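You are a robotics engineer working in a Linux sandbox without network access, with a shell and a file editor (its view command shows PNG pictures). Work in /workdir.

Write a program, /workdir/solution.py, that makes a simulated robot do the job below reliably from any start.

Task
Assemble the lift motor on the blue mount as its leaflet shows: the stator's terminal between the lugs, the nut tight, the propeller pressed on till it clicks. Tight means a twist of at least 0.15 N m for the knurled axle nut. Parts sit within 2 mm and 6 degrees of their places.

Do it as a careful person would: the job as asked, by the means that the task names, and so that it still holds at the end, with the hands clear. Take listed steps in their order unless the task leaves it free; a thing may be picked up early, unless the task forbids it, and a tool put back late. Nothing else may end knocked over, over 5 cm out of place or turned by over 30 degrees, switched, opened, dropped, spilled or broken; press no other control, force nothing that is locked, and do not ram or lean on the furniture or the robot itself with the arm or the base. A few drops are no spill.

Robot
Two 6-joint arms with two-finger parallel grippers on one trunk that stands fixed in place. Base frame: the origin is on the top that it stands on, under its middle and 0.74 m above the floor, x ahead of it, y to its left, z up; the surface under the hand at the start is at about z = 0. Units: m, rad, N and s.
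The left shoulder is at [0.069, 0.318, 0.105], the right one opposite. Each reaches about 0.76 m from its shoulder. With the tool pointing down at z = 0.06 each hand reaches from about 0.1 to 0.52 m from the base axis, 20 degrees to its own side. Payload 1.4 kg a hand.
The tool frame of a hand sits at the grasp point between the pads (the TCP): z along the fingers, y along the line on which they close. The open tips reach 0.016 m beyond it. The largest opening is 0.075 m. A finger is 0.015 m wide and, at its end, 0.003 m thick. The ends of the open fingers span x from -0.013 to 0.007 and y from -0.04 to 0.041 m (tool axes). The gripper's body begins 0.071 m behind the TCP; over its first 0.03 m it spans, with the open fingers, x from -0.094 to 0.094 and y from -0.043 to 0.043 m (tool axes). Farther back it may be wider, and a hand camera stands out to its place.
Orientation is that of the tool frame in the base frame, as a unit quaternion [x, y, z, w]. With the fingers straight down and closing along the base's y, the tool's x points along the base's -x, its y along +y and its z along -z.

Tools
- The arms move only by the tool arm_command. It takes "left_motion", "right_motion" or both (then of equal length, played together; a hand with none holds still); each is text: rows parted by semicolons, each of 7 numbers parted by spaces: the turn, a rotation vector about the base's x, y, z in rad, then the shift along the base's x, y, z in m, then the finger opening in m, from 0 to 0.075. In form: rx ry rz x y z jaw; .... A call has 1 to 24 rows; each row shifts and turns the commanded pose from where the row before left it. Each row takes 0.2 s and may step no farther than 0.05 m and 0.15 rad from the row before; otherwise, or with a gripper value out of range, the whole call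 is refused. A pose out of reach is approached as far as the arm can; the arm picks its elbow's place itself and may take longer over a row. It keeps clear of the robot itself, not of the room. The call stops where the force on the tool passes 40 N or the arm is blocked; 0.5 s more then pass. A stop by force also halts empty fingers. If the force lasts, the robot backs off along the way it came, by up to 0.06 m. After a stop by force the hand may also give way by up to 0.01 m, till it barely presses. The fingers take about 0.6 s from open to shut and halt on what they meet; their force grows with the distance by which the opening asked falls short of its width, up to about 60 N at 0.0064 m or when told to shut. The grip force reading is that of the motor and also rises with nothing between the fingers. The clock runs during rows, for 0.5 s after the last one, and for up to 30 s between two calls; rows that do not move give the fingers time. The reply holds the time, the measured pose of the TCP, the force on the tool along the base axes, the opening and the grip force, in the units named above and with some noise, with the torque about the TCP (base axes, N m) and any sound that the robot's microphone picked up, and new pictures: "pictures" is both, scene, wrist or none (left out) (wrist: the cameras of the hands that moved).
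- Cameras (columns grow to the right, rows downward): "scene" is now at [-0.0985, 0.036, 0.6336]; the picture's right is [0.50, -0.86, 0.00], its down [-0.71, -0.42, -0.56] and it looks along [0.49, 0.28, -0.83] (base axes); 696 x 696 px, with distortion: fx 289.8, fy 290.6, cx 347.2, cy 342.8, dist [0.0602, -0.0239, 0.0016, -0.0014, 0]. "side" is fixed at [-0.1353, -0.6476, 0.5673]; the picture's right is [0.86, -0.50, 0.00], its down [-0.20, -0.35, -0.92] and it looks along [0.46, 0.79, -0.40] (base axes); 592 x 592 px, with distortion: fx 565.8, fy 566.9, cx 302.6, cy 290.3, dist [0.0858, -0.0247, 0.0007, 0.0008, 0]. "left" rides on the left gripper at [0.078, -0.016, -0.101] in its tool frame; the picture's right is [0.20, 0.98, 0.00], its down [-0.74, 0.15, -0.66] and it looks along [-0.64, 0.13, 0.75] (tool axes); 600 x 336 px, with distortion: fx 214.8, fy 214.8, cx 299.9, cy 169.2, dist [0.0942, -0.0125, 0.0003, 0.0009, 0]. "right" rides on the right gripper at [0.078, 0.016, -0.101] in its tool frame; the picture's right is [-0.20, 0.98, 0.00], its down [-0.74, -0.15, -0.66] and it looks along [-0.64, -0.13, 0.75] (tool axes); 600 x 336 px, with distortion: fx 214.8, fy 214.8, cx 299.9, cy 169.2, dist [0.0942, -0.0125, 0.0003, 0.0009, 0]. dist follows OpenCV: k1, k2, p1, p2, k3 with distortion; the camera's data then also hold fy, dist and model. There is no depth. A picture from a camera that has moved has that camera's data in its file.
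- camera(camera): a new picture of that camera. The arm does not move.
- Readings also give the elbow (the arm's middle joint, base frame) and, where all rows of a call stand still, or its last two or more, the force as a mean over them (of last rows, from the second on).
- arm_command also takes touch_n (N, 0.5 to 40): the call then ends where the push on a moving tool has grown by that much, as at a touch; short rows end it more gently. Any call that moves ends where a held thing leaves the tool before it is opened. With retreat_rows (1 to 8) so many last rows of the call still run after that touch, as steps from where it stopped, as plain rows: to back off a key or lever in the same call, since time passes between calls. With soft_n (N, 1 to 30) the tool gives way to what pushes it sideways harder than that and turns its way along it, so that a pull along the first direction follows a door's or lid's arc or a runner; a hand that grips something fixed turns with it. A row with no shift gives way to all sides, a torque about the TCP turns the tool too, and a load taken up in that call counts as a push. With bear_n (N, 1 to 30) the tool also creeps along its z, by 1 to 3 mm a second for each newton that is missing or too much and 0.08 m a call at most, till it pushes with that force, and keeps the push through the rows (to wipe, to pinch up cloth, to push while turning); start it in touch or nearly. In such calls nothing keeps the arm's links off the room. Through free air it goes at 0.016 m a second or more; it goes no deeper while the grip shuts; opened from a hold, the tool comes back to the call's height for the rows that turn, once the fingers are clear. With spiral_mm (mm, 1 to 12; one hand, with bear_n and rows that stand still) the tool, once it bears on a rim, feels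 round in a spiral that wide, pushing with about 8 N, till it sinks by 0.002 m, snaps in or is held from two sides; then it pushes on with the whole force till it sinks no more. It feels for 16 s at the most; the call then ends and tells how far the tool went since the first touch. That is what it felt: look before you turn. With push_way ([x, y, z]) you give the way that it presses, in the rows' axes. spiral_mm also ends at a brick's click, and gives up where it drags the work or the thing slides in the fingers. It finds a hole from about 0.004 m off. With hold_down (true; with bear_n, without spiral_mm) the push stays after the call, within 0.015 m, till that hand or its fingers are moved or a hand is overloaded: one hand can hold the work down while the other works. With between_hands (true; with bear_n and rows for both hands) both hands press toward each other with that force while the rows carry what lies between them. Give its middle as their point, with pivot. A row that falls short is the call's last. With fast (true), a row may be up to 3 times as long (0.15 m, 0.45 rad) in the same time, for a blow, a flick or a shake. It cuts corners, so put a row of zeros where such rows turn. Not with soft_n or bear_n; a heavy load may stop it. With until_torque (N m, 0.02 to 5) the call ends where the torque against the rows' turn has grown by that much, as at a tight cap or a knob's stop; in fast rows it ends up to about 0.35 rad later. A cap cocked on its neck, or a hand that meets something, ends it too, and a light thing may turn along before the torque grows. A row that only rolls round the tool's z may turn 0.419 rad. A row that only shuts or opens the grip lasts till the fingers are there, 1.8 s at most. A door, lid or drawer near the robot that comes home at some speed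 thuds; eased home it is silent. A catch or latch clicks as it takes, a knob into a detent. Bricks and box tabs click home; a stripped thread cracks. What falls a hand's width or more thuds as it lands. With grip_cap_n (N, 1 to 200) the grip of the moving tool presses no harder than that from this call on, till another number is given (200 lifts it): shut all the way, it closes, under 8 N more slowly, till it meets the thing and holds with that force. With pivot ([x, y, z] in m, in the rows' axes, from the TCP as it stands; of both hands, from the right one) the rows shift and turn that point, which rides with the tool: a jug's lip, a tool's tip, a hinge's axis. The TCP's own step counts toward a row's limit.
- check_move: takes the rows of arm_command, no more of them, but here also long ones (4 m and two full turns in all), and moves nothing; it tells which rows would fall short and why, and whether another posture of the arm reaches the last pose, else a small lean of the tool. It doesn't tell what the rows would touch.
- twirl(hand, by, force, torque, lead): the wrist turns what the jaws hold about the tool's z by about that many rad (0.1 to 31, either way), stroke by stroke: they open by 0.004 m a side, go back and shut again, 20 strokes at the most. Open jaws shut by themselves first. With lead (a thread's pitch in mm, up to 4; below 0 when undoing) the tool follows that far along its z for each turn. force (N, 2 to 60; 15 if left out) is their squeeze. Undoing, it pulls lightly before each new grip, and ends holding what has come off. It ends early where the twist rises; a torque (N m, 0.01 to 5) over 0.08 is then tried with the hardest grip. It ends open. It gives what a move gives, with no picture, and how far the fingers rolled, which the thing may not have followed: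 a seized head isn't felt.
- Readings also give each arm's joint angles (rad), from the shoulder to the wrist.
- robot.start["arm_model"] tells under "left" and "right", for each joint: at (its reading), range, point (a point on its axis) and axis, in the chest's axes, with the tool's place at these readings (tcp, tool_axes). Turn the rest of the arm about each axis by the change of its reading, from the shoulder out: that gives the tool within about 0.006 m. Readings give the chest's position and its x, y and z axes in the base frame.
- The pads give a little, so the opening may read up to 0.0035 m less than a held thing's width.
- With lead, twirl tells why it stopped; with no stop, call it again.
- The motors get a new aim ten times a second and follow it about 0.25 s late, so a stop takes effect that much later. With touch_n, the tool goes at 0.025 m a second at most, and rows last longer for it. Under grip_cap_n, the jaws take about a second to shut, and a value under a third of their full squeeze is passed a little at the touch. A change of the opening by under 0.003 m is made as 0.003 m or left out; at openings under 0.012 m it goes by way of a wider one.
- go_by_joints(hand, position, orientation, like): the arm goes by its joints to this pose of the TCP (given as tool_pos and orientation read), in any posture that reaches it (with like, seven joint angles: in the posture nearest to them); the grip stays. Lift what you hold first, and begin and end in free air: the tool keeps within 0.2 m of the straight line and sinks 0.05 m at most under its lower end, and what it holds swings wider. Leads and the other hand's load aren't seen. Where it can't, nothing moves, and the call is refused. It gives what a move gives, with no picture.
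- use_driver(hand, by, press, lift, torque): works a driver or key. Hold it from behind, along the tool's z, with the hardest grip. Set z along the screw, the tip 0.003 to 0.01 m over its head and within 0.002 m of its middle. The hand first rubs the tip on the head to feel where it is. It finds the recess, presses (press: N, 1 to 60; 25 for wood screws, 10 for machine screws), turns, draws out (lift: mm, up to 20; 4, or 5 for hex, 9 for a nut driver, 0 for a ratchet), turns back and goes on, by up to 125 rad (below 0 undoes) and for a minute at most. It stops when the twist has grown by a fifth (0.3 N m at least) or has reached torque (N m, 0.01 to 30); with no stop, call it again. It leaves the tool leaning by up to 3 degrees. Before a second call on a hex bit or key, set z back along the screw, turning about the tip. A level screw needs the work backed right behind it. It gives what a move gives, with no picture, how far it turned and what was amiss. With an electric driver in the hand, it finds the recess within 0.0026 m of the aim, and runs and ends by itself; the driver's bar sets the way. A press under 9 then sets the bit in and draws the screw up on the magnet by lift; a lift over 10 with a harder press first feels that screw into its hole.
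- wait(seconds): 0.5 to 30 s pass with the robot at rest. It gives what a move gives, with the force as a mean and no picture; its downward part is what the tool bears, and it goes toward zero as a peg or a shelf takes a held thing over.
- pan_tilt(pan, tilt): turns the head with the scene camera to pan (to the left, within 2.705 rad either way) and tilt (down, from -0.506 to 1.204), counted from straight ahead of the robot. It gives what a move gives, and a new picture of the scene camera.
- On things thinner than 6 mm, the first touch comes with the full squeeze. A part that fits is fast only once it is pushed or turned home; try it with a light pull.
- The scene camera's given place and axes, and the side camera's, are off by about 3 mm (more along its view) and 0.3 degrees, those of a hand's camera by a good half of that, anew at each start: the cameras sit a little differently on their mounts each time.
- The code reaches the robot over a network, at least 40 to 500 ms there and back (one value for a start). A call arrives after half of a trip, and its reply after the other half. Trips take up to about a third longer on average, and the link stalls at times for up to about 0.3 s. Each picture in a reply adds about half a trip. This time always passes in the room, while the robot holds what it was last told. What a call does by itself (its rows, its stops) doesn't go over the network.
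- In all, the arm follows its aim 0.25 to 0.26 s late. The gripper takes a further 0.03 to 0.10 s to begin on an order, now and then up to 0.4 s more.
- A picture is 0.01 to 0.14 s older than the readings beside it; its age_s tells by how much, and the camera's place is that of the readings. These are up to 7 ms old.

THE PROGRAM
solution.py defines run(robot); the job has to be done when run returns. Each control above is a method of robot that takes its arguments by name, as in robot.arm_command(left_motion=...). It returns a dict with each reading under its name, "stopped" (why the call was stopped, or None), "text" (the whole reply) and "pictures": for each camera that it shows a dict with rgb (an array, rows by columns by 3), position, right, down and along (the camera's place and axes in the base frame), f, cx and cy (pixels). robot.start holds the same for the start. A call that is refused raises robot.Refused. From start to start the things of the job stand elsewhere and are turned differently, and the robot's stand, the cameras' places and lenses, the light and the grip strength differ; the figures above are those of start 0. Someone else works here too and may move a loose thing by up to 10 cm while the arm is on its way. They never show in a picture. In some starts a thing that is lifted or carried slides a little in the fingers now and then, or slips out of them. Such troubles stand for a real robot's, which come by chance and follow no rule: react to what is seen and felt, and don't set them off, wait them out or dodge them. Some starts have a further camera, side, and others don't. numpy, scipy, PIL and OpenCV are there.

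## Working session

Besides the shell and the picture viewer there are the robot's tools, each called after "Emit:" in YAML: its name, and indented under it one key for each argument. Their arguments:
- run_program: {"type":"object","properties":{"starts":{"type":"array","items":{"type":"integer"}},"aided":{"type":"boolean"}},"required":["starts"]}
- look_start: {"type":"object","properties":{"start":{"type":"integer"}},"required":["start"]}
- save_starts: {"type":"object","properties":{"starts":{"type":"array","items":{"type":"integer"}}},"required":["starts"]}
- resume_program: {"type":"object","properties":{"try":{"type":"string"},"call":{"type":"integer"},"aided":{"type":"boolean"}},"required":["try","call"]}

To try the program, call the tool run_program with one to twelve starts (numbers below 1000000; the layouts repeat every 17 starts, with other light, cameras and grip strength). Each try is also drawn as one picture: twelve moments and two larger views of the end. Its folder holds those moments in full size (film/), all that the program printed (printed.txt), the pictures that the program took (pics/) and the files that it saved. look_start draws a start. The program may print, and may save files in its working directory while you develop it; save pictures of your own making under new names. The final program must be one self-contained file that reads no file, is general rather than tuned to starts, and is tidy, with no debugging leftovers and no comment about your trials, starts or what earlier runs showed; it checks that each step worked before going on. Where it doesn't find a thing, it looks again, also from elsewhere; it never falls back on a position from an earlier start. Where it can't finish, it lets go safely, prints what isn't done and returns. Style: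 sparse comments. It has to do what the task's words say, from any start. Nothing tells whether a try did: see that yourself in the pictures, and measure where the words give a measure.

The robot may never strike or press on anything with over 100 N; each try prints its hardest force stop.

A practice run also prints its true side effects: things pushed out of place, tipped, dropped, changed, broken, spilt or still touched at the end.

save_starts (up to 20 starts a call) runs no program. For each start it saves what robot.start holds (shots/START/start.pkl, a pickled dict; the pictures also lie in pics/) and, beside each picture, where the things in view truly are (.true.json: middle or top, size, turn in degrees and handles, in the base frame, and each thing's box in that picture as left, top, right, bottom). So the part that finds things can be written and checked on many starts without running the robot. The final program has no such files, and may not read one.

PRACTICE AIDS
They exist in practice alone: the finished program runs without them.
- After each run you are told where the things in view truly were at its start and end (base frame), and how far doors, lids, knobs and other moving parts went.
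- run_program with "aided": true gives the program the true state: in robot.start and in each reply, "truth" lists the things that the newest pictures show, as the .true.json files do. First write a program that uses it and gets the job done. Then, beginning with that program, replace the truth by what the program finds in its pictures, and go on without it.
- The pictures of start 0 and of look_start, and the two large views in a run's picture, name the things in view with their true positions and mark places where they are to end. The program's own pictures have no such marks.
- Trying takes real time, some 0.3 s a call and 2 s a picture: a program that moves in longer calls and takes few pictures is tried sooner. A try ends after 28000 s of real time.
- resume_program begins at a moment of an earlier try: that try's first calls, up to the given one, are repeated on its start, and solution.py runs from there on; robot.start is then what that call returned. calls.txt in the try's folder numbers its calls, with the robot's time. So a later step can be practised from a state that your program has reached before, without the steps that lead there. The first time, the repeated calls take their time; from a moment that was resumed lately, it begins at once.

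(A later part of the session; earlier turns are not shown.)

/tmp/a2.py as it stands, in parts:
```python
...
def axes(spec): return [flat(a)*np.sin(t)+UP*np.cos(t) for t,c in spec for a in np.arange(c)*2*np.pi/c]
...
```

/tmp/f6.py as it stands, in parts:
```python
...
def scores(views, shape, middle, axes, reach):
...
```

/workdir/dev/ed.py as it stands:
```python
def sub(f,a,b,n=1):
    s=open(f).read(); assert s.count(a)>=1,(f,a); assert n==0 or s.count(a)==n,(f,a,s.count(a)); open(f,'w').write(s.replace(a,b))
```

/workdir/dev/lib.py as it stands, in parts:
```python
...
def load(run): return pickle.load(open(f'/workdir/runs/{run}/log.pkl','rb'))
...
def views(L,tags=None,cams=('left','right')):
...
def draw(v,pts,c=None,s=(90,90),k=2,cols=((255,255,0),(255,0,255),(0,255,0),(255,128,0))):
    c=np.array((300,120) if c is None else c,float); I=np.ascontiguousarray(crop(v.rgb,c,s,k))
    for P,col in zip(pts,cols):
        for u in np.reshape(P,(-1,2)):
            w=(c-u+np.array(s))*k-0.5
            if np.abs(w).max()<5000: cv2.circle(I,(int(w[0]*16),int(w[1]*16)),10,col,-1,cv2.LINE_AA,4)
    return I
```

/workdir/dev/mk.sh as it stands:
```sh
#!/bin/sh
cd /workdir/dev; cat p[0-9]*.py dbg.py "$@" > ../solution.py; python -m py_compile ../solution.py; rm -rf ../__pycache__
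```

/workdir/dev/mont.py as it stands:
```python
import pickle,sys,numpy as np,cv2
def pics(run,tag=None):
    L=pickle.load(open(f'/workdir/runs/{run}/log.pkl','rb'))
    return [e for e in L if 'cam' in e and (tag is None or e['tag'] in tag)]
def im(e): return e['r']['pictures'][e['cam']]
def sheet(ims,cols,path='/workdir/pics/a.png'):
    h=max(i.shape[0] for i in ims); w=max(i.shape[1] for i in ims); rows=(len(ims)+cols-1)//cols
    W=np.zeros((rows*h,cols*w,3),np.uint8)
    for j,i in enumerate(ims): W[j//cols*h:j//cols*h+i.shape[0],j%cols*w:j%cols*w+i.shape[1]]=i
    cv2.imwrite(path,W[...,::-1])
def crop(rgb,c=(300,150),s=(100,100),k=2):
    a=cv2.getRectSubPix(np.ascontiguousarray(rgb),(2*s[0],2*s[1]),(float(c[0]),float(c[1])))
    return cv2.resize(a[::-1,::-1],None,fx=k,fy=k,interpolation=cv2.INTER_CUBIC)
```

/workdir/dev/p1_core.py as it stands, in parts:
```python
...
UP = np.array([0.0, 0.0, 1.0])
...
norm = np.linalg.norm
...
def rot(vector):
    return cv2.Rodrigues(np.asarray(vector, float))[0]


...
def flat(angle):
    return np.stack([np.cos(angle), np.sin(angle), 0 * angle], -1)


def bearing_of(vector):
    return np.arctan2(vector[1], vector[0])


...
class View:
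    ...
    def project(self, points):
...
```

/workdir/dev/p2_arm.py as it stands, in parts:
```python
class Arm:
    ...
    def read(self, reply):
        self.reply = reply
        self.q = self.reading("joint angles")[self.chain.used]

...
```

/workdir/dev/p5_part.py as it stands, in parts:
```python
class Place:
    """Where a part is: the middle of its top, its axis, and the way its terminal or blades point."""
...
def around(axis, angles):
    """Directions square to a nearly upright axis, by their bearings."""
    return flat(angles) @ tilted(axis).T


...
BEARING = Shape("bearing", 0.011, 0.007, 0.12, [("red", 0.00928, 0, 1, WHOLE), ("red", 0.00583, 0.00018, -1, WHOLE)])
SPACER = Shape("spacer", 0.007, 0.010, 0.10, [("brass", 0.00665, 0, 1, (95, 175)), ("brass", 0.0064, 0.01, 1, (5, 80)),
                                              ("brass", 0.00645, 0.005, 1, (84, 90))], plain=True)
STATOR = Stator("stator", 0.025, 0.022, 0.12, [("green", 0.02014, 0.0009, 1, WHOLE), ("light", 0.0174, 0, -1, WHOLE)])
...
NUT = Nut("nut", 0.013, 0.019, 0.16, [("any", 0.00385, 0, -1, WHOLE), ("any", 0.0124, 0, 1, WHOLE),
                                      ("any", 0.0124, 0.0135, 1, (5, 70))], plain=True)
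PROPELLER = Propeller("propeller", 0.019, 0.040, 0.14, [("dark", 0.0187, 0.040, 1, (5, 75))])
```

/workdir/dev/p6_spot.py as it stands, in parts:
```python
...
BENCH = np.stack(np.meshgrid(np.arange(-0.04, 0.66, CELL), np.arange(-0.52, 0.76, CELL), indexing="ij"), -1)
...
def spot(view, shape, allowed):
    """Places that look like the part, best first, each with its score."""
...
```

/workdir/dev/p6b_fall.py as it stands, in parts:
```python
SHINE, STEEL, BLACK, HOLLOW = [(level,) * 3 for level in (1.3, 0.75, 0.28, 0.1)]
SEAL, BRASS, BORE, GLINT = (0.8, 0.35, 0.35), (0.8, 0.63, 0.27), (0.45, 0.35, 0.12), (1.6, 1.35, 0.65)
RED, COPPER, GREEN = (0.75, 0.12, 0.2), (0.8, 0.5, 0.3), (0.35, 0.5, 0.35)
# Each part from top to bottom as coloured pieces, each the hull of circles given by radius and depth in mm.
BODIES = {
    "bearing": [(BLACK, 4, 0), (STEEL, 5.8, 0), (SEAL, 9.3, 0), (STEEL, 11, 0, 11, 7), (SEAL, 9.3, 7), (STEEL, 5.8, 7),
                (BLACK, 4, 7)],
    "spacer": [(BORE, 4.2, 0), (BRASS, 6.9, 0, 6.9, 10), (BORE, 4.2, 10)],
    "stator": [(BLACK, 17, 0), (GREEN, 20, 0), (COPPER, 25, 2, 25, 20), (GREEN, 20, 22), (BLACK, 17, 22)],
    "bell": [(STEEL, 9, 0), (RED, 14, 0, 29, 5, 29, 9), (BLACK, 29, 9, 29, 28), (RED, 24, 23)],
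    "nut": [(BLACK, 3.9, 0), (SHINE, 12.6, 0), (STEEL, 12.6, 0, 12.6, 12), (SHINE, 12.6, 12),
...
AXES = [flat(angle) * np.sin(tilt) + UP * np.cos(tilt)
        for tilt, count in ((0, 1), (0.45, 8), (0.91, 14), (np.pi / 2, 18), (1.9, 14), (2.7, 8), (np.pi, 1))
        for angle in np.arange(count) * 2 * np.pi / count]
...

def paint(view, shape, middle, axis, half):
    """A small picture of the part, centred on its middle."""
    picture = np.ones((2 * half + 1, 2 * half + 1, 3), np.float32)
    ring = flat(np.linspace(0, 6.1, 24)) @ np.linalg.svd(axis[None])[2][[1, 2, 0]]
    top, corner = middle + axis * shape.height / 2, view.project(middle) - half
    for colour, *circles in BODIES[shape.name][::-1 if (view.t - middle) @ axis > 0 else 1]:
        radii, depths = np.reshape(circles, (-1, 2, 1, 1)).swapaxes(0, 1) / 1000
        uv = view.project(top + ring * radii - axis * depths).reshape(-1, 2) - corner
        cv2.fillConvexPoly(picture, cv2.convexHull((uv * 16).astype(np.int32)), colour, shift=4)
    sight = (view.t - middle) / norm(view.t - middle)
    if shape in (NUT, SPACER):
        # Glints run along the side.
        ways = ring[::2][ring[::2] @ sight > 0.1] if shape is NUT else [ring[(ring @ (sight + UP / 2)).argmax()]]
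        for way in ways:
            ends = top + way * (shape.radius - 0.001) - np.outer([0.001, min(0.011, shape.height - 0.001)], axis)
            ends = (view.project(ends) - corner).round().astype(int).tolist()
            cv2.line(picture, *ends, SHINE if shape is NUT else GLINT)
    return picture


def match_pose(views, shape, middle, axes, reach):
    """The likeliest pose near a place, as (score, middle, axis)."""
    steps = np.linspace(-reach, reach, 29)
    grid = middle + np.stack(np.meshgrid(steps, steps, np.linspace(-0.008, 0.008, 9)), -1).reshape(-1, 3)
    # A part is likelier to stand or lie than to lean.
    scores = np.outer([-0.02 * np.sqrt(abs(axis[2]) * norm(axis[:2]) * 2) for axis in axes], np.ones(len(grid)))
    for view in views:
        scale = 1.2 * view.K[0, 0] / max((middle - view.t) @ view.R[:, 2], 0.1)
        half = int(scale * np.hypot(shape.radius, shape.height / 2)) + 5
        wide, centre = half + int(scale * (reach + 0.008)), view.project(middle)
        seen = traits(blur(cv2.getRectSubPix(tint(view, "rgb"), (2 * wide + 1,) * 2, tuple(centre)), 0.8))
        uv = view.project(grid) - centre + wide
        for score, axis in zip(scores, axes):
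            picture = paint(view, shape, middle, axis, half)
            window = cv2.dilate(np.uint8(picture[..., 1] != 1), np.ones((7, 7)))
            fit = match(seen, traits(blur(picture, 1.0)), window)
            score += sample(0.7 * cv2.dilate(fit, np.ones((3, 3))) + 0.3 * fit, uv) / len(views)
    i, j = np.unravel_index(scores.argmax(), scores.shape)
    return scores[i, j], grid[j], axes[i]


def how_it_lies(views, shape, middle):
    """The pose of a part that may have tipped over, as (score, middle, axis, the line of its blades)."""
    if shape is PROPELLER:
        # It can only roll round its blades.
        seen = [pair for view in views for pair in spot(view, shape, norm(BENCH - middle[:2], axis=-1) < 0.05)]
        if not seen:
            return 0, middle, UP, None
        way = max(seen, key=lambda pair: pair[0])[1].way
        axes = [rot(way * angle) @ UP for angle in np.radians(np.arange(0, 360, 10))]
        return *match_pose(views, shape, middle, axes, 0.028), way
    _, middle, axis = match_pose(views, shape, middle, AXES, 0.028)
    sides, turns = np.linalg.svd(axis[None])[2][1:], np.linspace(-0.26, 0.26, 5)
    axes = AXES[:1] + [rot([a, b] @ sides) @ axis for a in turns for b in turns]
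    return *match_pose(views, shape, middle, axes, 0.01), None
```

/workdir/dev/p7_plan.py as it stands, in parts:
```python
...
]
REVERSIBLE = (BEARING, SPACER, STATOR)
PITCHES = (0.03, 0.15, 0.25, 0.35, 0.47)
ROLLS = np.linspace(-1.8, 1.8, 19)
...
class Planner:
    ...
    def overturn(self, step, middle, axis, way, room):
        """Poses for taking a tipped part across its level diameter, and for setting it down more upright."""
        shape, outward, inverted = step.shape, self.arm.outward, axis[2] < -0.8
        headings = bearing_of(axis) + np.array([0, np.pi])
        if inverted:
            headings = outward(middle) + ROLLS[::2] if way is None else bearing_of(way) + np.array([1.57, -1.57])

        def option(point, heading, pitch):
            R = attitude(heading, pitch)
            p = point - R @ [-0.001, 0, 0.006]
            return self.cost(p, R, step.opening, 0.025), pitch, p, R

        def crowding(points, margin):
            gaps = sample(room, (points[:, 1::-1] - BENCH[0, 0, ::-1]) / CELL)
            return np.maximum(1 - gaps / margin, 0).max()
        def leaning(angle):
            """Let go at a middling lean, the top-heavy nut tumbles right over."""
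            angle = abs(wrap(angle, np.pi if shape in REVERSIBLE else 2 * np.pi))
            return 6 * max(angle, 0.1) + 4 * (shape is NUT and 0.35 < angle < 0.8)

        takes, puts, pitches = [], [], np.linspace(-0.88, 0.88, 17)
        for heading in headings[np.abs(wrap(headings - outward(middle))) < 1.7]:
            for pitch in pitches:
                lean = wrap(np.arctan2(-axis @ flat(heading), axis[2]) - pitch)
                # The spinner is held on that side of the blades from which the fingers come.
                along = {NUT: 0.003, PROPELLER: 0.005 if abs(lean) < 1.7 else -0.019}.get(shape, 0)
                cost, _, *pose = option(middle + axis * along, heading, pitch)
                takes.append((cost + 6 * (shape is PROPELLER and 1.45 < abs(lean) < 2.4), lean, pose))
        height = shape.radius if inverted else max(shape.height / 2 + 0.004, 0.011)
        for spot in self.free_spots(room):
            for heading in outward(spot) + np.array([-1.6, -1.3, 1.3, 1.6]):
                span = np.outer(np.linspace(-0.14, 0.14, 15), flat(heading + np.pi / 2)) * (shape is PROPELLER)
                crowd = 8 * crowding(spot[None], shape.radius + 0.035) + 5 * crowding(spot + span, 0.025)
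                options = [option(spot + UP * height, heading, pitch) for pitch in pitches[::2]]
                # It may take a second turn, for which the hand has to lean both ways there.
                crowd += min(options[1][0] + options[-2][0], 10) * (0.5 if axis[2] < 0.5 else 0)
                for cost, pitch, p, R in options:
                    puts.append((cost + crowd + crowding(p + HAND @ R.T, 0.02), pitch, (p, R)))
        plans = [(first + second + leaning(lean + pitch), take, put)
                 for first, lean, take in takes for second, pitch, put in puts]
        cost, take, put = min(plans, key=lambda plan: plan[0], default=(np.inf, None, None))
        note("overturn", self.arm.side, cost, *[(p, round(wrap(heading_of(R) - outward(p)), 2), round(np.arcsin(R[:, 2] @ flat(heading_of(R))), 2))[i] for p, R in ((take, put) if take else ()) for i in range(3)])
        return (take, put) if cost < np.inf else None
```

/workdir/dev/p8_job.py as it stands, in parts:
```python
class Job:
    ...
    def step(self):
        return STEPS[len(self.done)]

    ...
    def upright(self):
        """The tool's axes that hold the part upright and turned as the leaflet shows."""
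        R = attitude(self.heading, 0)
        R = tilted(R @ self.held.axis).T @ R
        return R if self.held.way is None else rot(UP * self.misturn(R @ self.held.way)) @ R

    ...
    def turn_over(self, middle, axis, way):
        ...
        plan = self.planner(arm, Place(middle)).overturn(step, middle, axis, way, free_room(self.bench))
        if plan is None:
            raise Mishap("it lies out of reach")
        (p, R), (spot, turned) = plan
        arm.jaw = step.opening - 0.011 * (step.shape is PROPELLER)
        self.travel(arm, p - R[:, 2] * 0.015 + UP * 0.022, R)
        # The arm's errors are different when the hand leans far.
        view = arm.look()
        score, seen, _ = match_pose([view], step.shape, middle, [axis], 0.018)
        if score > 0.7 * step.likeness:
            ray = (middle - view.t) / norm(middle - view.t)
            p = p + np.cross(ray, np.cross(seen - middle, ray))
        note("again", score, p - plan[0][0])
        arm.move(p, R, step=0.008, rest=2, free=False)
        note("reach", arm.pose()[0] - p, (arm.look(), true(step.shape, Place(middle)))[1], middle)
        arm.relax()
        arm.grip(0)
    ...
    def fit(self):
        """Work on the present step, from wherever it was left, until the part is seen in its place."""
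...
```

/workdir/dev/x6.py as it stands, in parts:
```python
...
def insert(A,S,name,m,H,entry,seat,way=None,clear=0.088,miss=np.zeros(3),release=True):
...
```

View /workdir/pics/a.png

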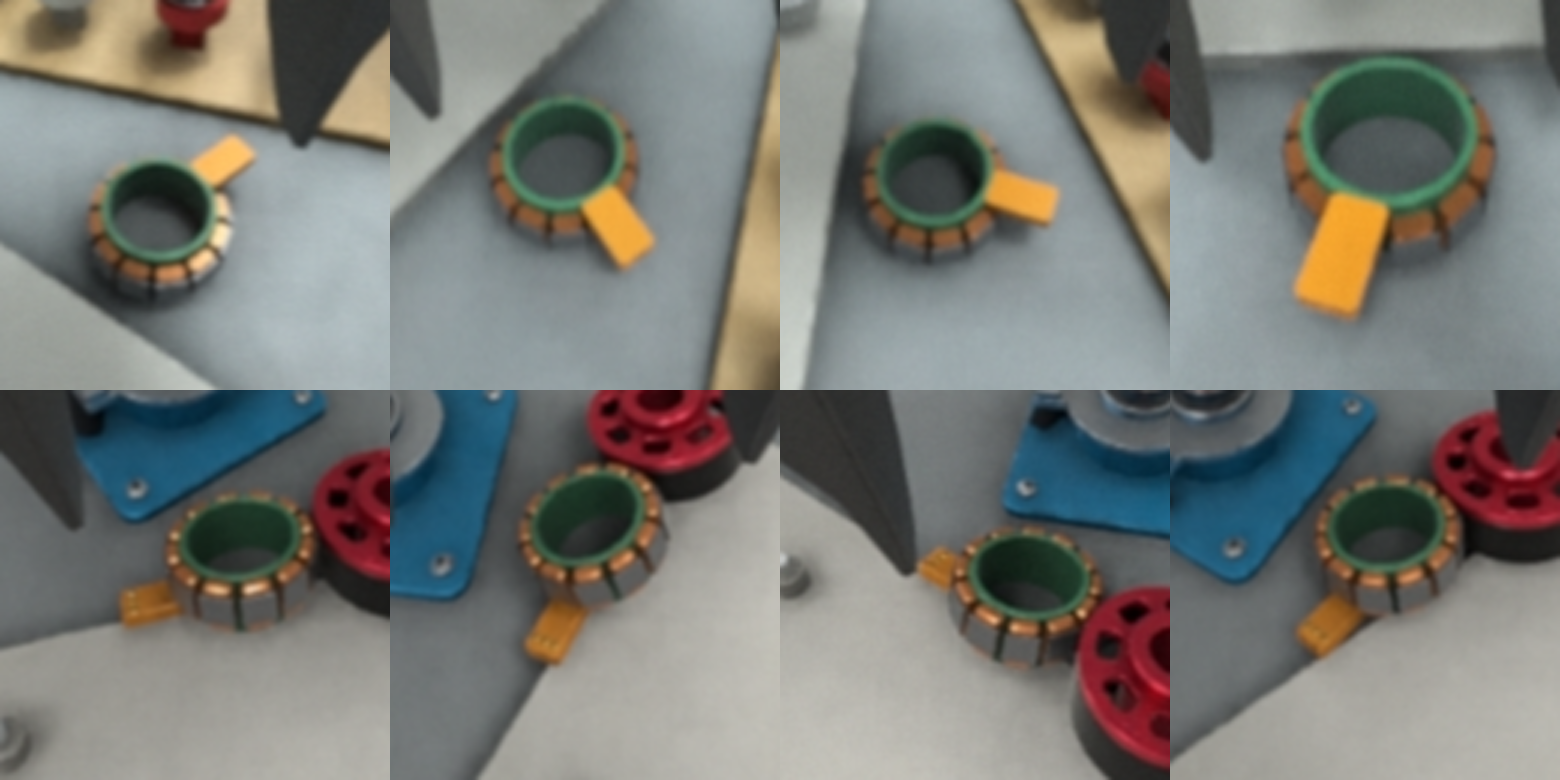

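```bash
cd /workdir && cp -r dev /tmp/dev_050 && cat > /tmp/s2.py <<'E'
import sys; sys.path.insert(0,'/workdir/dev')
from lib import *
ims=[]
L=load('050_start200'); arms,V=views(L[:175]); V={v.i:v for v in V}
L2=load('050_start199'); arms,V2=views(L2[:160]); V2={v.i:v for v in V2}
print(V.keys(),V2.keys())
for v,top,tilt in ((V[168],np.array([310.8,-269.6,17.1])/1e3,0.01),(V[170],np.array([310.8,-269.3,17.3])/1e3,0.01),(V[147],np.array([347.1,-216.0,26.8])/1e3,0.01),(V2[134],np.array([274,-158.3,25.9])/1e3,0.01),(V2[147],np.array([340,-45,26])/1e3,0.3),(V2[151],np.array([340,-45,26])/1e3,0.3)):
    f,s=STATOR.fit(v,Place(top),[.01,.01,.008],tilt,14); print(s,f.top,f.axis,f.way)
    c=v.project(f.top-f.axis*.01); near=bearing_of(v.t-f.top)
    pts=[[],[],[],[]]
    for j,d in enumerate((0,0.005,0.015,0.02)):
        pts[j]=v.project(f.top-f.axis*d+around(f.axis,near+np.radians(np.arange(-90,91,15)))*0.025)
    ims.append(draw(v,pts,c,(55,55),5))
sheet(ims,3)
E
python3 /tmp/s2.py
```

```text
dict_keys([6, 8, 10, 12, 15, 17, 19, 21, 24, 27, 29, 31, 37, 39, 41, 44, 49, 52, 55, 57, 59, 61, 67, 69, 71, 73, 75, 77, 79, 81, 83, 88, 90, 92, 94, 96, 101, 106, 108, 111, 114, 116, 118, 124, 126, 128, 130, 134, 139, 144, 147, 149, 151, 159, 161, 163, 165, 168, 170, 172]) dict_keys([6, 8, 10, 12, 15, 17, 19, 21, 24, 27, 29, 31, 37, 39, 41, 43, 45, 47, 51, 56, 59, 62, 64, 66, 68, 74, 76, 78, 80, 82, 84, 86, 90, 95, 98, 101, 103, 105, 107, 109, 115, 117, 119, 123, 128, 131, 134, 136, 138, 147, 149, 151, 155, 157])
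0.7075471698113207 [ 0.31  -0.27   0.018] [ 0. -0.  1.] [-0.543 -0.84  -0.   ]
0.6320754716981132 [ 0.31  -0.269  0.018] [-0. -0.  1.] [-0.537 -0.843 -0.   ]
0.8584905660377359 [ 0.347 -0.216  0.027] [0.001 0.001 1.   ] [ 0.481  0.876 -0.001]
0.8962264150943396 [ 0.274 -0.158  0.026] [0.    0.001 1.   ] [-0.151  0.988 -0.001]
0.42452830188679247 [ 0.339 -0.043  0.03 ] [0.02  0.109 0.994] [-0.82   0.57  -0.046]
0.42452830188679247 [ 0.343 -0.036  0.034] [ 0.153 -0.051  0.987] [ 0.982  0.122 -0.146]
```

View /workdir/pics/a.png

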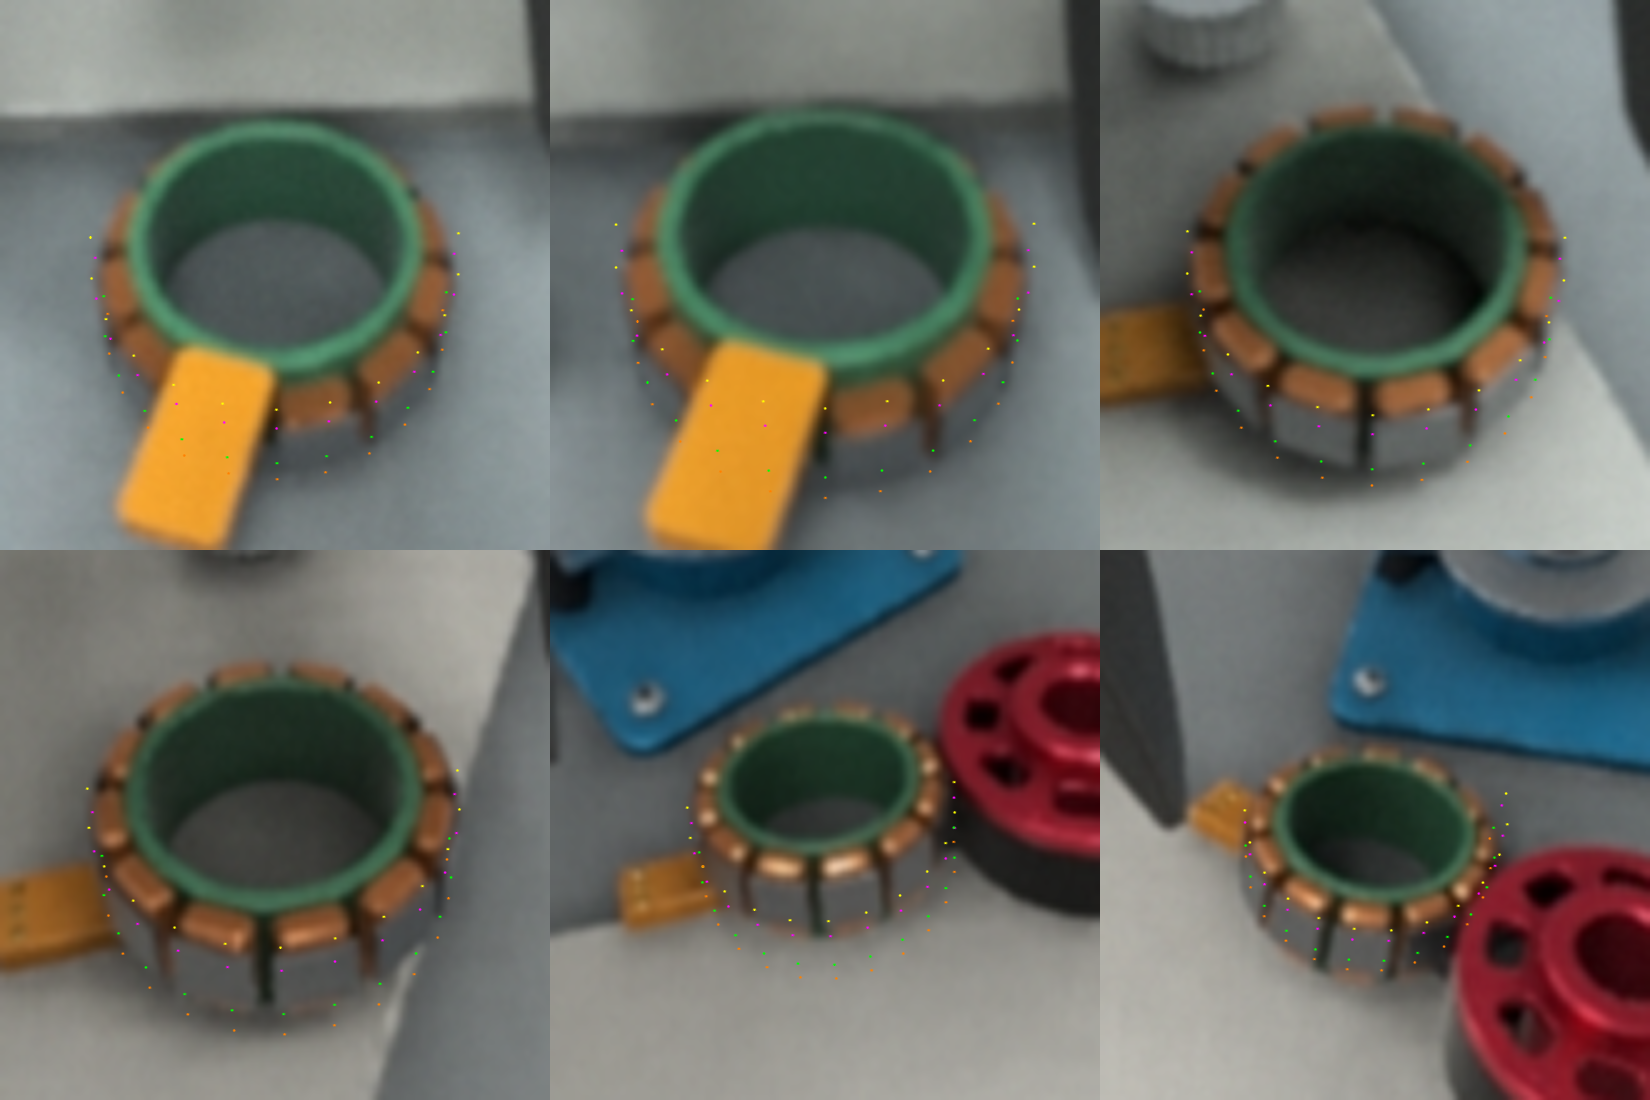

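```bash
cd /workdir/dev && cat > /tmp/ed1.py <<'E'
import sys; sys.path.insert(0,'/workdir/dev')
from ed import sub
f='/workdir/dev/p6b_fall.py'
sub(f,'''RED, COPPER, GREEN = (0.75, 0.12, 0.2), (0.8, 0.5, 0.3), (0.35, 0.5, 0.35)
''','''RED, COPPER, ORANGE = (0.75, 0.12, 0.2), (0.9, 0.55, 0.33), (1.2, 0.75, 0.22)
GREEN, SHADE, IRON = (0.4, 0.65, 0.45), (0.24, 0.36, 0.28), (0.6, 0.6, 0.6)
''')
sub(f,'''    "stator": [(BLACK, 17, 0), (GREEN, 20, 0), (COPPER, 25, 2, 25, 20), (GREEN, 20, 22), (BLACK, 17, 22)],
''','''    "stator": [(SHADE, 17, 0), (GREEN, 20, 0), (COPPER, 24, 1, 24.5, 3), (IRON, 25, 3, 25, 15), (COPPER, 24, 17.5),
               (GREEN, 20, 18, 20, 22), (SHADE, 17, 22)],
''')
sub(f,'''}


AXES''','''}
TERMINAL = np.array([(out, aside, depth) for out in (19, 41) for aside in (-6, 6) for depth in (18, 22)]) / 1000
AXES''')
sub(f,'''def paint(view, shape, middle, axis, half):
    """A small picture of the part, centred on its middle."""
    picture = np.ones((2 * half + 1, 2 * half + 1, 3), np.float32)
    ring = flat(np.linspace(0, 6.1, 24)) @ np.linalg.svd(axis[None])[2][[1, 2, 0]]
    top, corner = middle + axis * shape.height / 2, view.project(middle) - half
    for colour, *circles in BODIES[shape.name][::-1 if (view.t - middle) @ axis > 0 else 1]:
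        radii, depths = np.reshape(circles, (-1, 2, 1, 1)).swapaxes(0, 1) / 1000
        uv = view.project(top + ring * radii - axis * depths).reshape(-1, 2) - corner
        cv2.fillConvexPoly(picture, cv2.convexHull((uv * 16).astype(np.int32)), colour, shift=4)
''','''def circle(axis):
    return flat(np.arange(24) * np.pi / 12) @ np.linalg.svd(axis[None])[2][[1, 2, 0]]


def paint(view, shape, middle, axis, way, half):
    """A small picture of the part, centred on its middle."""
    picture, ring, pieces = np.ones((2 * half + 1, 2 * half + 1, 3), np.float32), circle(axis), []
    for colour, *circles in BODIES[shape.name]:
        radii, depths = np.reshape(circles, (-1, 2, 1, 1)).swapaxes(0, 1) / 1000
        pieces.append((colour, ring * radii - axis * depths))
    if shape is STATOR and way is not None:
        pieces.append((ORANGE, TERMINAL @ [way, np.cross(axis, way), -axis]))
    top, corner = middle + axis * shape.height / 2, view.project(middle) - half
    for colour, points in pieces[::-1 if (view.t - middle) @ axis > 0 else 1]:
        uv = view.project(top + points).reshape(-1, 2) - corner
        cv2.fillConvexPoly(picture, cv2.convexHull((uv * 16).astype(np.int32)), colour, shift=4)
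''')
sub(f,'''        ways = ring[::2][ring[::2] @ sight > 0.1] if shape is NUT else [ring[(ring @ (sight + UP / 2)).argmax()]]
        for way in ways:
            ends = top + way * (shape.radius''','''        lit = ring[::2][ring[::2] @ sight > 0.1] if shape is NUT else [ring[(ring @ (sight + UP / 2)).argmax()]]
        for side in lit:
            ends = top + side * (shape.radius''')
sub(f,'''def match_pose(views, shape, middle, axes, reach):
    """The likeliest pose near a place, as (score, middle, axis)."""''','''def match_pose(views, shape, middle, poses, reach):
    """The likeliest of the poses near a place, as (score, middle, axis, way)."""''')
sub(f,"* 2) for axis in axes], np.ones(len(grid)))","* 2) for axis, _ in poses], np.ones(len(grid)))")
sub(f,"half = int(scale * np.hypot(shape.radius, shape.height / 2)) + 5","half = int(scale * np.hypot(TERMINAL.max() if shape is STATOR else shape.radius, shape.height / 2)) + 5")
sub(f,'''        for score, axis in zip(scores, axes):
            picture = paint(view, shape, middle, axis, half)''','''        for score, pose in zip(scores, poses):
            picture = paint(view, shape, middle, *pose, half)''')
sub(f,"return scores[i, j], grid[j], axes[i]","return scores[i, j], grid[j], *poses[i]")
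s=open(f).read(); i=s.index('def how_it_lies')
s=s[:i]+'''def how_it_lies(views, shape, middle):
    """The pose of a part that may have tipped over, as (score, middle, axis, way)."""
    if shape is PROPELLER:
        # It can only roll round its blades.
        seen = [pair for view in views for pair in spot(view, shape, norm(BENCH - middle[:2], axis=-1) < 0.05)]
        if not seen:
            return 0, middle, UP, None
        way = max(seen, key=lambda pair: pair[0])[1].way
        poses = [(rot(way * angle) @ UP, way) for angle in np.radians(np.arange(0, 360, 10))]
        return match_pose(views, shape, middle, poses, 0.028)
    _, middle, axis, _ = match_pose(views, shape, middle, [(axis, None) for axis in AXES], 0.028)
    sides, turns = np.linalg.svd(axis[None])[2][1:], np.linspace(-0.26, 0.26, 5)
    poses = [(UP, None)] + [(rot([a, b] @ sides) @ axis, None) for a in turns for b in turns]
    score, middle, axis, _ = match_pose(views, shape, middle, poses, 0.01)
    if shape is STATOR:
        # Its terminal tells its bottom from its top.
        return match_pose(views, shape, middle, list(itertools.product((axis, -axis), circle(axis))), 0.01)
    return score, middle, axis, None
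'''
open(f,'w').write(s)
f='/workdir/dev/p8_job.py'
sub(f,"score, seen, _ = match_pose([view], step.shape, middle, [axis], 0.018)","score, seen = match_pose([view], step.shape, middle, [(axis, way)], 0.018)[:2]")
sub('/workdir/dev/p7_plan.py',"REVERSIBLE = (BEARING, SPACER, STATOR)","REVERSIBLE = (BEARING, SPACER)")
E
python3 /tmp/ed1.py; cat > /tmp/s3.py <<'E'
import sys; sys.path.insert(0,'/workdir/dev')
from lib import *
import re
ims=[]
def cases(run,upto=10**6,shape='stator'):
    L=load(run); arms,V=views(L[:upto]); V={v.i:v for v in V}; cur=None
    for l in open(f'/workdir/runs/{run}/notes.txt'):
        w=l.split()
        if len(w)>2 and w[1]=='==': cur=w[2]
        if len(w)>1 and w[1]=='lies' and cur==shape and int(w[0])<upto:
            c=int(w[0])
            if all(i in V for i in (c-4,c-2,c)):
                yield c,[V[i] for i in (c-4,c-2,c)],np.array([float(x) for x in re.search(r'\[(.*?)\]',l).group(1).split()])/1000,l.split(']')[1].strip()
if __name__=='__main__':
  for run in sys.argv[1:]:
    for c,vs,mid,rest in cases(run,420):
        t0=time.time(); s,m,a,w=how_it_lies(vs,STATOR,np.r_[mid[:2]+0.004,0.016])
        print(run,c,'%.3f'%s,m*1000,'t%.0f az%.0f way%.0f el%.0f'%(np.degrees(np.arccos(np.clip(a[2],-1,1))),np.degrees(bearing_of(a)),np.degrees(bearing_of(w)),np.degrees(np.arcsin(w[2]))),'| was',rest,'%.1fs'%(time.time()-t0))
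        for v in vs:
            h=50; I=crop(v.rgb,v.project(m),(h,h),1).copy(); P=paint(v,STATOR,m,a,w,h)[:-1,:-1]
            ims+= [I,np.clip(P[::-1,::-1]*140,0,255).astype(np.uint8)]
  sheet(ims,12)
E
grep -l "lies" /workdir/runs/*/notes.txt | while read f; do awk -v f=$f '$2=="=="{c=$3} $2=="lies"&&c=="stator"{n++} END{if(n)print f,n}' $f; done; python3 /tmp/s3.py 050_start200 050_start199
```

```text
/workdir/runs/027_start60/notes.txt 3
/workdir/runs/031_start87/notes.txt 2
/workdir/runs/039_start145/notes.txt 1
/workdir/runs/050_start195/notes.txt 3
/workdir/runs/050_start199/notes.txt 24
/workdir/runs/050_start200/notes.txt 1
/workdir/runs/050_start204/notes.txt 2
050_start200 163 0.702 [ 310.114 -268.686    6.   ] t180 az-180 way-120 el0 | was 0.000 0.000 T(310 -281 z0-22 t180 y144.0) 5.1s
050_start199 151 0.670 [340.129 -41.414  16.   ] t25 az70 way157 el-1 | was 155.484 -109.891 T(332 -39 z-2-37 t20 y-111.0) 5.2s
050_start199 170 0.686 [354.243 -37.429  12.   ] t19 az56 way164 el6 | was 160.858 -123.809 T(345 -37 z-2-34 t14 y-100.0) 4.9s
050_start199 188 0.695 [354.    -36.714  12.   ] t19 az56 way164 el6 | was 160.858 -123.809 T(345 -37 z-2-34 t14 y-100.0) 5.2s
050_start199 206 0.160 [411.143 -61.1    10.   ] t66 az-15 way-43 el-64 | was 58.770 -15.760 T(345 -37 z-2-34 t14 y-100.0) 5.3s
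050_start199 231 0.179 [422.543 -52.      2.   ] t67 az0 way-0 el-67 | was 59.588 0.000 T(345 -37 z-2-34 t14 y-100.0) 5.1s
050_start199 256 0.163 [426.529 -63.714   6.   ] t66 az46 way58 el-66 | was 107.521 -120.858 T(345 -37 z-2-34 t14 y-100.0) 5.3s
050_start199 280 0.177 [ 259.157 -141.629   -6.   ] t99 az-115 way-43 el64 | was 108.862 -128.571 T(345 -37 z-2-34 t14 y-100.0) 5.5s
050_start199 304 0.186 [ 383.186 -204.814   -8.   ] t65 az64 way62 el-65 | was 90.000 74.897 T(345 -37 z-2-34 t14 y-100.0) 5.0s
050_start199 310 0.174 [ 428.2   -183.629   30.   ] t117 az162 way-9 el-63 | was 45.133 -10.509 T(345 -37 z-2-34 t14 y-100.0) 4.7s
050_start199 334 0.264 [ 322.457 -132.871   22.   ] t123 az144 way-43 el-57 | was 43.937 -16.795 T(345 -37 z-2-34 t14 y-100.0) 4.6s
050_start199 358 0.147 [ 402.886 -239.729   12.   ] t59 az7 way3 el-59 | was 90.000 125.103 5.1s
050_start199 383 0.236 [310.243 -90.429  28.   ] t116 az-127 way87 el-59 | was 90.000 167.448 T(345 -37 z-2-34 t13 y-100.0) 5.0s
050_start199 409 0.235 [ 263.2   -104.314   32.   ] t124 az-162 way-34 el-42 | was 43.937 -16.795 T(345 -37 z-2-34 t13 y-100.0) 4.7s
050_start199 415 0.235 [250.029 -86.9    38.   ] t117 az-135 way81 el-57 | was 90.000 152.552 T(345 -37 z-2-34 t13 y-100.0) 5.0s
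```

View /workdir/pics/a.png

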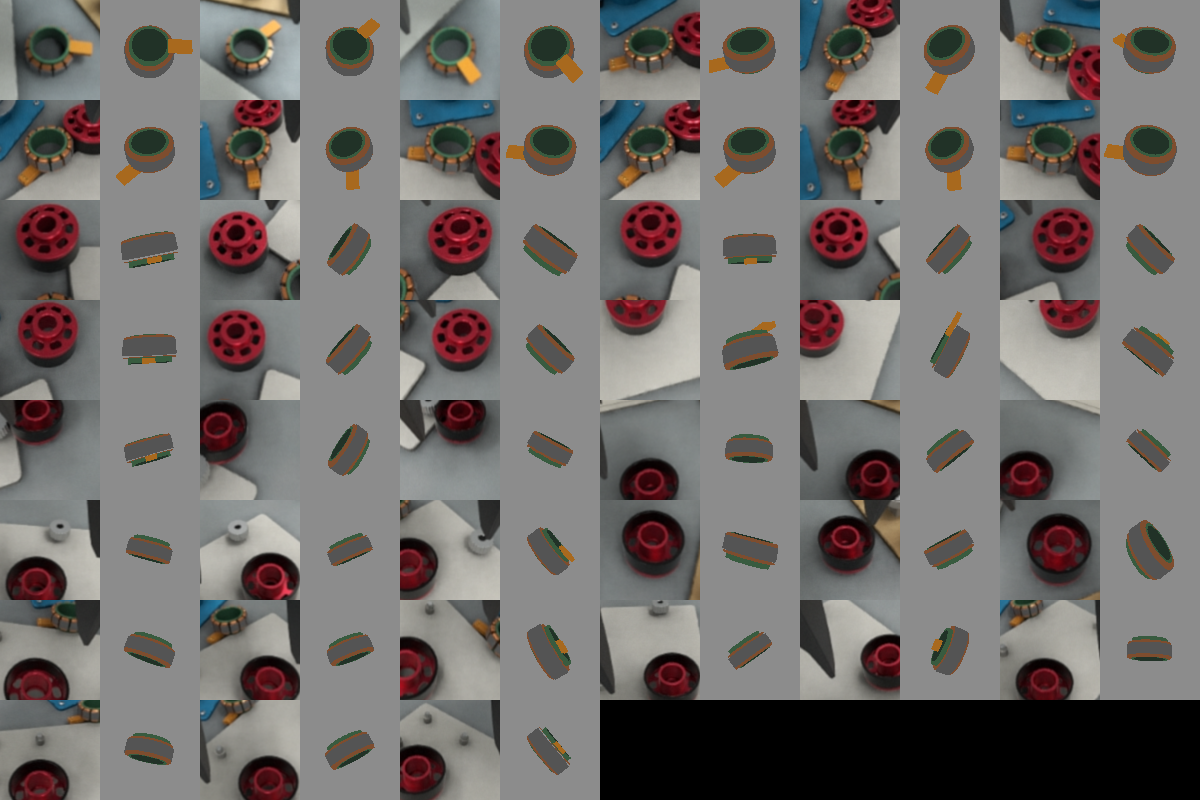

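```bash
cd /workdir/dev && python3 - <<'E'
from ed import sub
sub('/workdir/dev/p6b_fall.py','''(IRON, 25, 3, 25, 15), (COPPER, 24, 17.5),
               (GREEN, 20, 18, 20, 22), (SHADE, 17, 22)],''','''(IRON, 25, 3, 25, 15),
               (COPPER, 24.5, 15, 24, 17.5), (GREEN, 20, 17, 20, 22), (SHADE, 17, 22)],''')
E
python3 /tmp/s3.py 027_start60 031_start87 039_start145 050_start195 050_start204; for r in 050_start195 050_start204; do sed -n '/== stator 1/,/== bell 0/p' /workdir/runs/$r/notes.txt | grep -v -e held -e foot -e enter -e miss | head -30; done
```

```text
027_start60 137 0.277 [477.3   390.014  10.   ] t101 az180 way54 el-71 | was 101.414 180.000 T(213 51 z8-30 t0 y-78.0) 4.8s
027_start60 143 0.706 [220.7  54.7  20. ] t0 az0 way-165 el0 | was 0.000 0.000 T(213 51 z8-30 t0 y-78.0) 5.2s
027_start60 149 0.700 [221.4  55.4  20. ] t0 az0 way-165 el0 | was 0.000 0.000 T(213 51 z8-30 t0 y-78.0) 5.2s
031_start87 138 0.720 [241.3 107.4  20. ] t0 az0 way-30 el0 | was 0.000 0.000 T(250 103 z8-30 t0 y60.0) 5.7s
031_start87 144 0.698 [241.3 107.4  20. ] t0 az0 way-30 el0 | was 0.000 0.000 T(250 103 z8-30 t0 y60.0) 5.3s
039_start145 122 0.666 [226.4  52.   18. ] t0 az0 way-165 el0 | was 0.000 0.000 T(220 46 z8-30 t0 y-76.0) 5.6s
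050_start195 149 0.738 [ 403.3 -152.    12. ] t0 az0 way-165 el0 | was 0.000 0.000 T(399 -153 z8-30 t0 y-77.0) 5.5s
050_start195 155 0.746 [ 403.3 -152.    12. ] t0 az0 way-165 el0 | was 180.000 0.000 T(399 -153 z8-30 t0 y-77.0) 5.1s
050_start195 170 0.741 [466. -94.  14.] t0 az0 way180 el0 | was 0.000 0.000 T(459 -94 z8-30 t0 y-87.0) 5.6s
050_start204 131 0.292 [196.314 114.857  32.   ] t90 az-173 way-101 el-90 | was 101.275 -172.426 T(300 124 z8-30 t0 y78.0) 6.0s
050_start204 137 0.691 [289.186 122.514  20.   ] t0 az0 way-15 el0 | was 0.000 0.000 T(300 124 z8-30 t0 y78.0) 5.0s
139 == stator 1
143 new 0.193 [430.0 -146.0 22.0]
149 lies 0.621 [403.3 -152.0 14.0] 0.000 0.000 T(399 -153 z8-30 t0 y-77.0)
155 lies 0.614 [403.3 -152.0 14.0] 180.000 0.000 T(399 -153 z8-30 t0 y-77.0)
157 inspect 1 1.000 [401.8 -151.0 26.7] [-973.5 -228.9 -0.1] T(399 -153 z8-30 t0 y-77.0)
157 plan right 0.931 0.150 -0.180 -0.853
160 measure 0.000 [401.8 -151.0 26.7] [0.1 -0.6] [-1000.0 2.1 0.1] T(459 -94 z8-30 t0 y-87.0)
160 MISHAP it isn't where it was
160 == stator 2
164 new 0.422 [484.0 -98.0 22.0]
170 lies 0.600 [466.0 -94.0 16.0] 0.000 0.000 T(459 -94 z8-30 t0 y-87.0)
172 inspect 1 0.934 [464.1 -92.4 28.7] [-998.9 -46.8 -0.4] T(459 -94 z8-30 t0 y-87.0)
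172 plan right 1.870 0.150 0.619 0.195
175 measure 0.840 [463.8 -91.8 28.3] [-0.5 -0.6] [-999.0 -45.8 -0.5] T(459 -94 z8-30 t0 y-87.0)
177 measure 0.868 [464.1 -92.1 27.8] [-1.0 -0.5] [-999.2 -39.7 -1.1] T(459 -94 z8-30 t0 y-87.0)
178 grip 0.049
197 axle 0.931 [-0.4 0.2 52.9] [-1000.0 0.4 -1.3] T(359 51 z30-52 t0 y-89.0)
197 axle 0.931 [-0.4 0.2 53.0] [-1000.0 0.3 -1.1] T(359 51 z30-52 t0 y-89.0)
197 axle 0.113 [0.0 -0.0 70.4] [-967.4 -253.3 -0.0] T(359 51 z30-52 t0 y-89.0)
197 == bell 0
120 == stator 1
125 new 0.070 [220.0 184.0 22.0]
131 lies 0.317 [195.6 146.0 6.0] 101.275 -172.426 T(300 124 z8-30 t0 y78.0)
131 new 0.028 [289.9 123.8 56.5]
137 lies 0.596 [289.9 121.8 20.0] 0.000 0.000 T(300 124 z8-30 t0 y78.0)
139 inspect 1 0.981 [287.8 122.2 32.1] None T(300 124 z8-30 t0 y78.0)
141 inspect 1 0.934 [288.4 122.2 32.1] None T(300 124 z8-30 t0 y78.0)
143 inspect 1 0.849 [289.5 123.7 32.1] [979.6 -201.2 0.3] T(300 124 z8-30 t0 y78.0)
143 plan left 1.591 0.030 -1.642 0.877
146 measure 0.962 [290.0 123.4 32.1] [0.4 2.9] [978.0 -208.6 0.2] T(300 124 z8-30 t0 y78.0)
148 measure 0.821 [289.6 122.9 32.1] [1.9 5.6] [977.6 -210.7 -0.7] T(300 124 z8-30 t0 y78.0)
149 grip 0.049
175 axle 0.981 [-0.1 -0.2 52.0] [-1000.0 6.3 -1.3] T(309 350 z30-52 t0 y-90.0)
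175 axle 0.981 [-0.2 -0.2 52.1] [-1000.0 6.2 -1.2] T(309 350 z30-52 t0 y-90.0)
175 axle 0.075 [-0.0 0.1 75.3] [-987.6 -157.1 0.4] T(309 350 z30-52 t0 y-90.0)
175 == bell 0
```

View /workdir/pics/a.png

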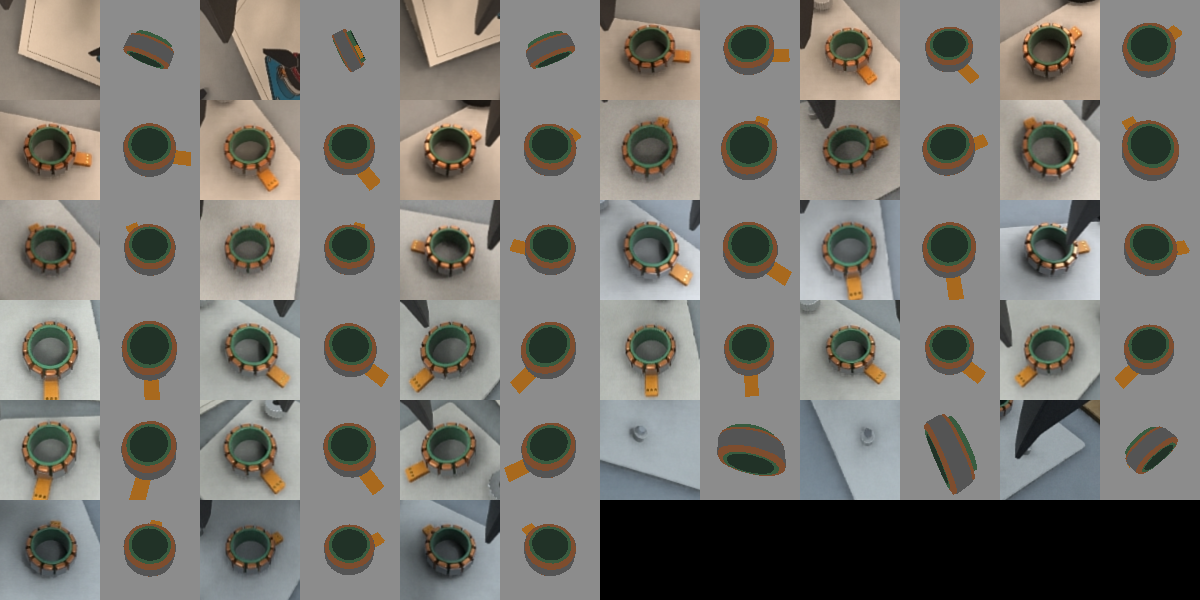

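```bash
cd /workdir/dev && python3 - <<'E'
from ed import sub
f='/workdir/dev/p7_plan.py'
sub(f,'''        """Poses for taking a tipped part across its level diameter, and for setting it down more upright."""
        shape, outward, inverted = step.shape, self.arm.outward, axis[2] < -0.8
        headings = bearing_of(axis) + np.array([0, np.pi])
        if inverted:
            headings = outward(middle) + ROLLS[::2] if way is None else bearing_of(way) + np.array([1.57, -1.57])
''','''        """Poses for taking a tipped part across a level diameter, and for setting it down more upright."""
        shape, outward, inverted = step.shape, self.arm.outward, axis[2] < -0.8
        headings = bearing_of(np.cross(way, UP) if shape is PROPELLER else axis) + np.array([0, np.pi])
        if abs(axis[2]) > 0.8 and shape is not PROPELLER:
            headings = np.r_[headings, outward(middle) + ROLLS[::2]]
        terminal = way if shape is STATOR else np.zeros(3)
''')
sub(f,'''                cost, _, *pose = option(middle + axis * along, heading, pitch)
                takes.append((cost + 6 * (shape is PROPELLER and 1.45 < abs(lean) < 2.4), lean, pose))
''','''                cost, _, p, R = option(middle + axis * along, heading, pitch)
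                cost += 6 * (abs(axis @ R[:, 1]) + (shape is PROPELLER and 1.45 < abs(lean) < 2.4))
                takes.append((cost + 12 * (terminal @ R[:, 1]) ** 2, lean, terminal @ R, (p, R)))
''')
sub(f,'''        plans = [(first + second + leaning(lean + pitch), take, put)
                 for first, lean, take in takes for second, pitch, put in puts]
''','''        # The stator mustn't be set down on its terminal.
        plans = [(first + second + leaning(lean + pitch) + 10 * (put[1][2] @ tail < -0.4), take, put)
                 for first, lean, tail, take in takes for second, pitch, put in puts]
''')
E
./mk.sh
```

```text
(no output)
```

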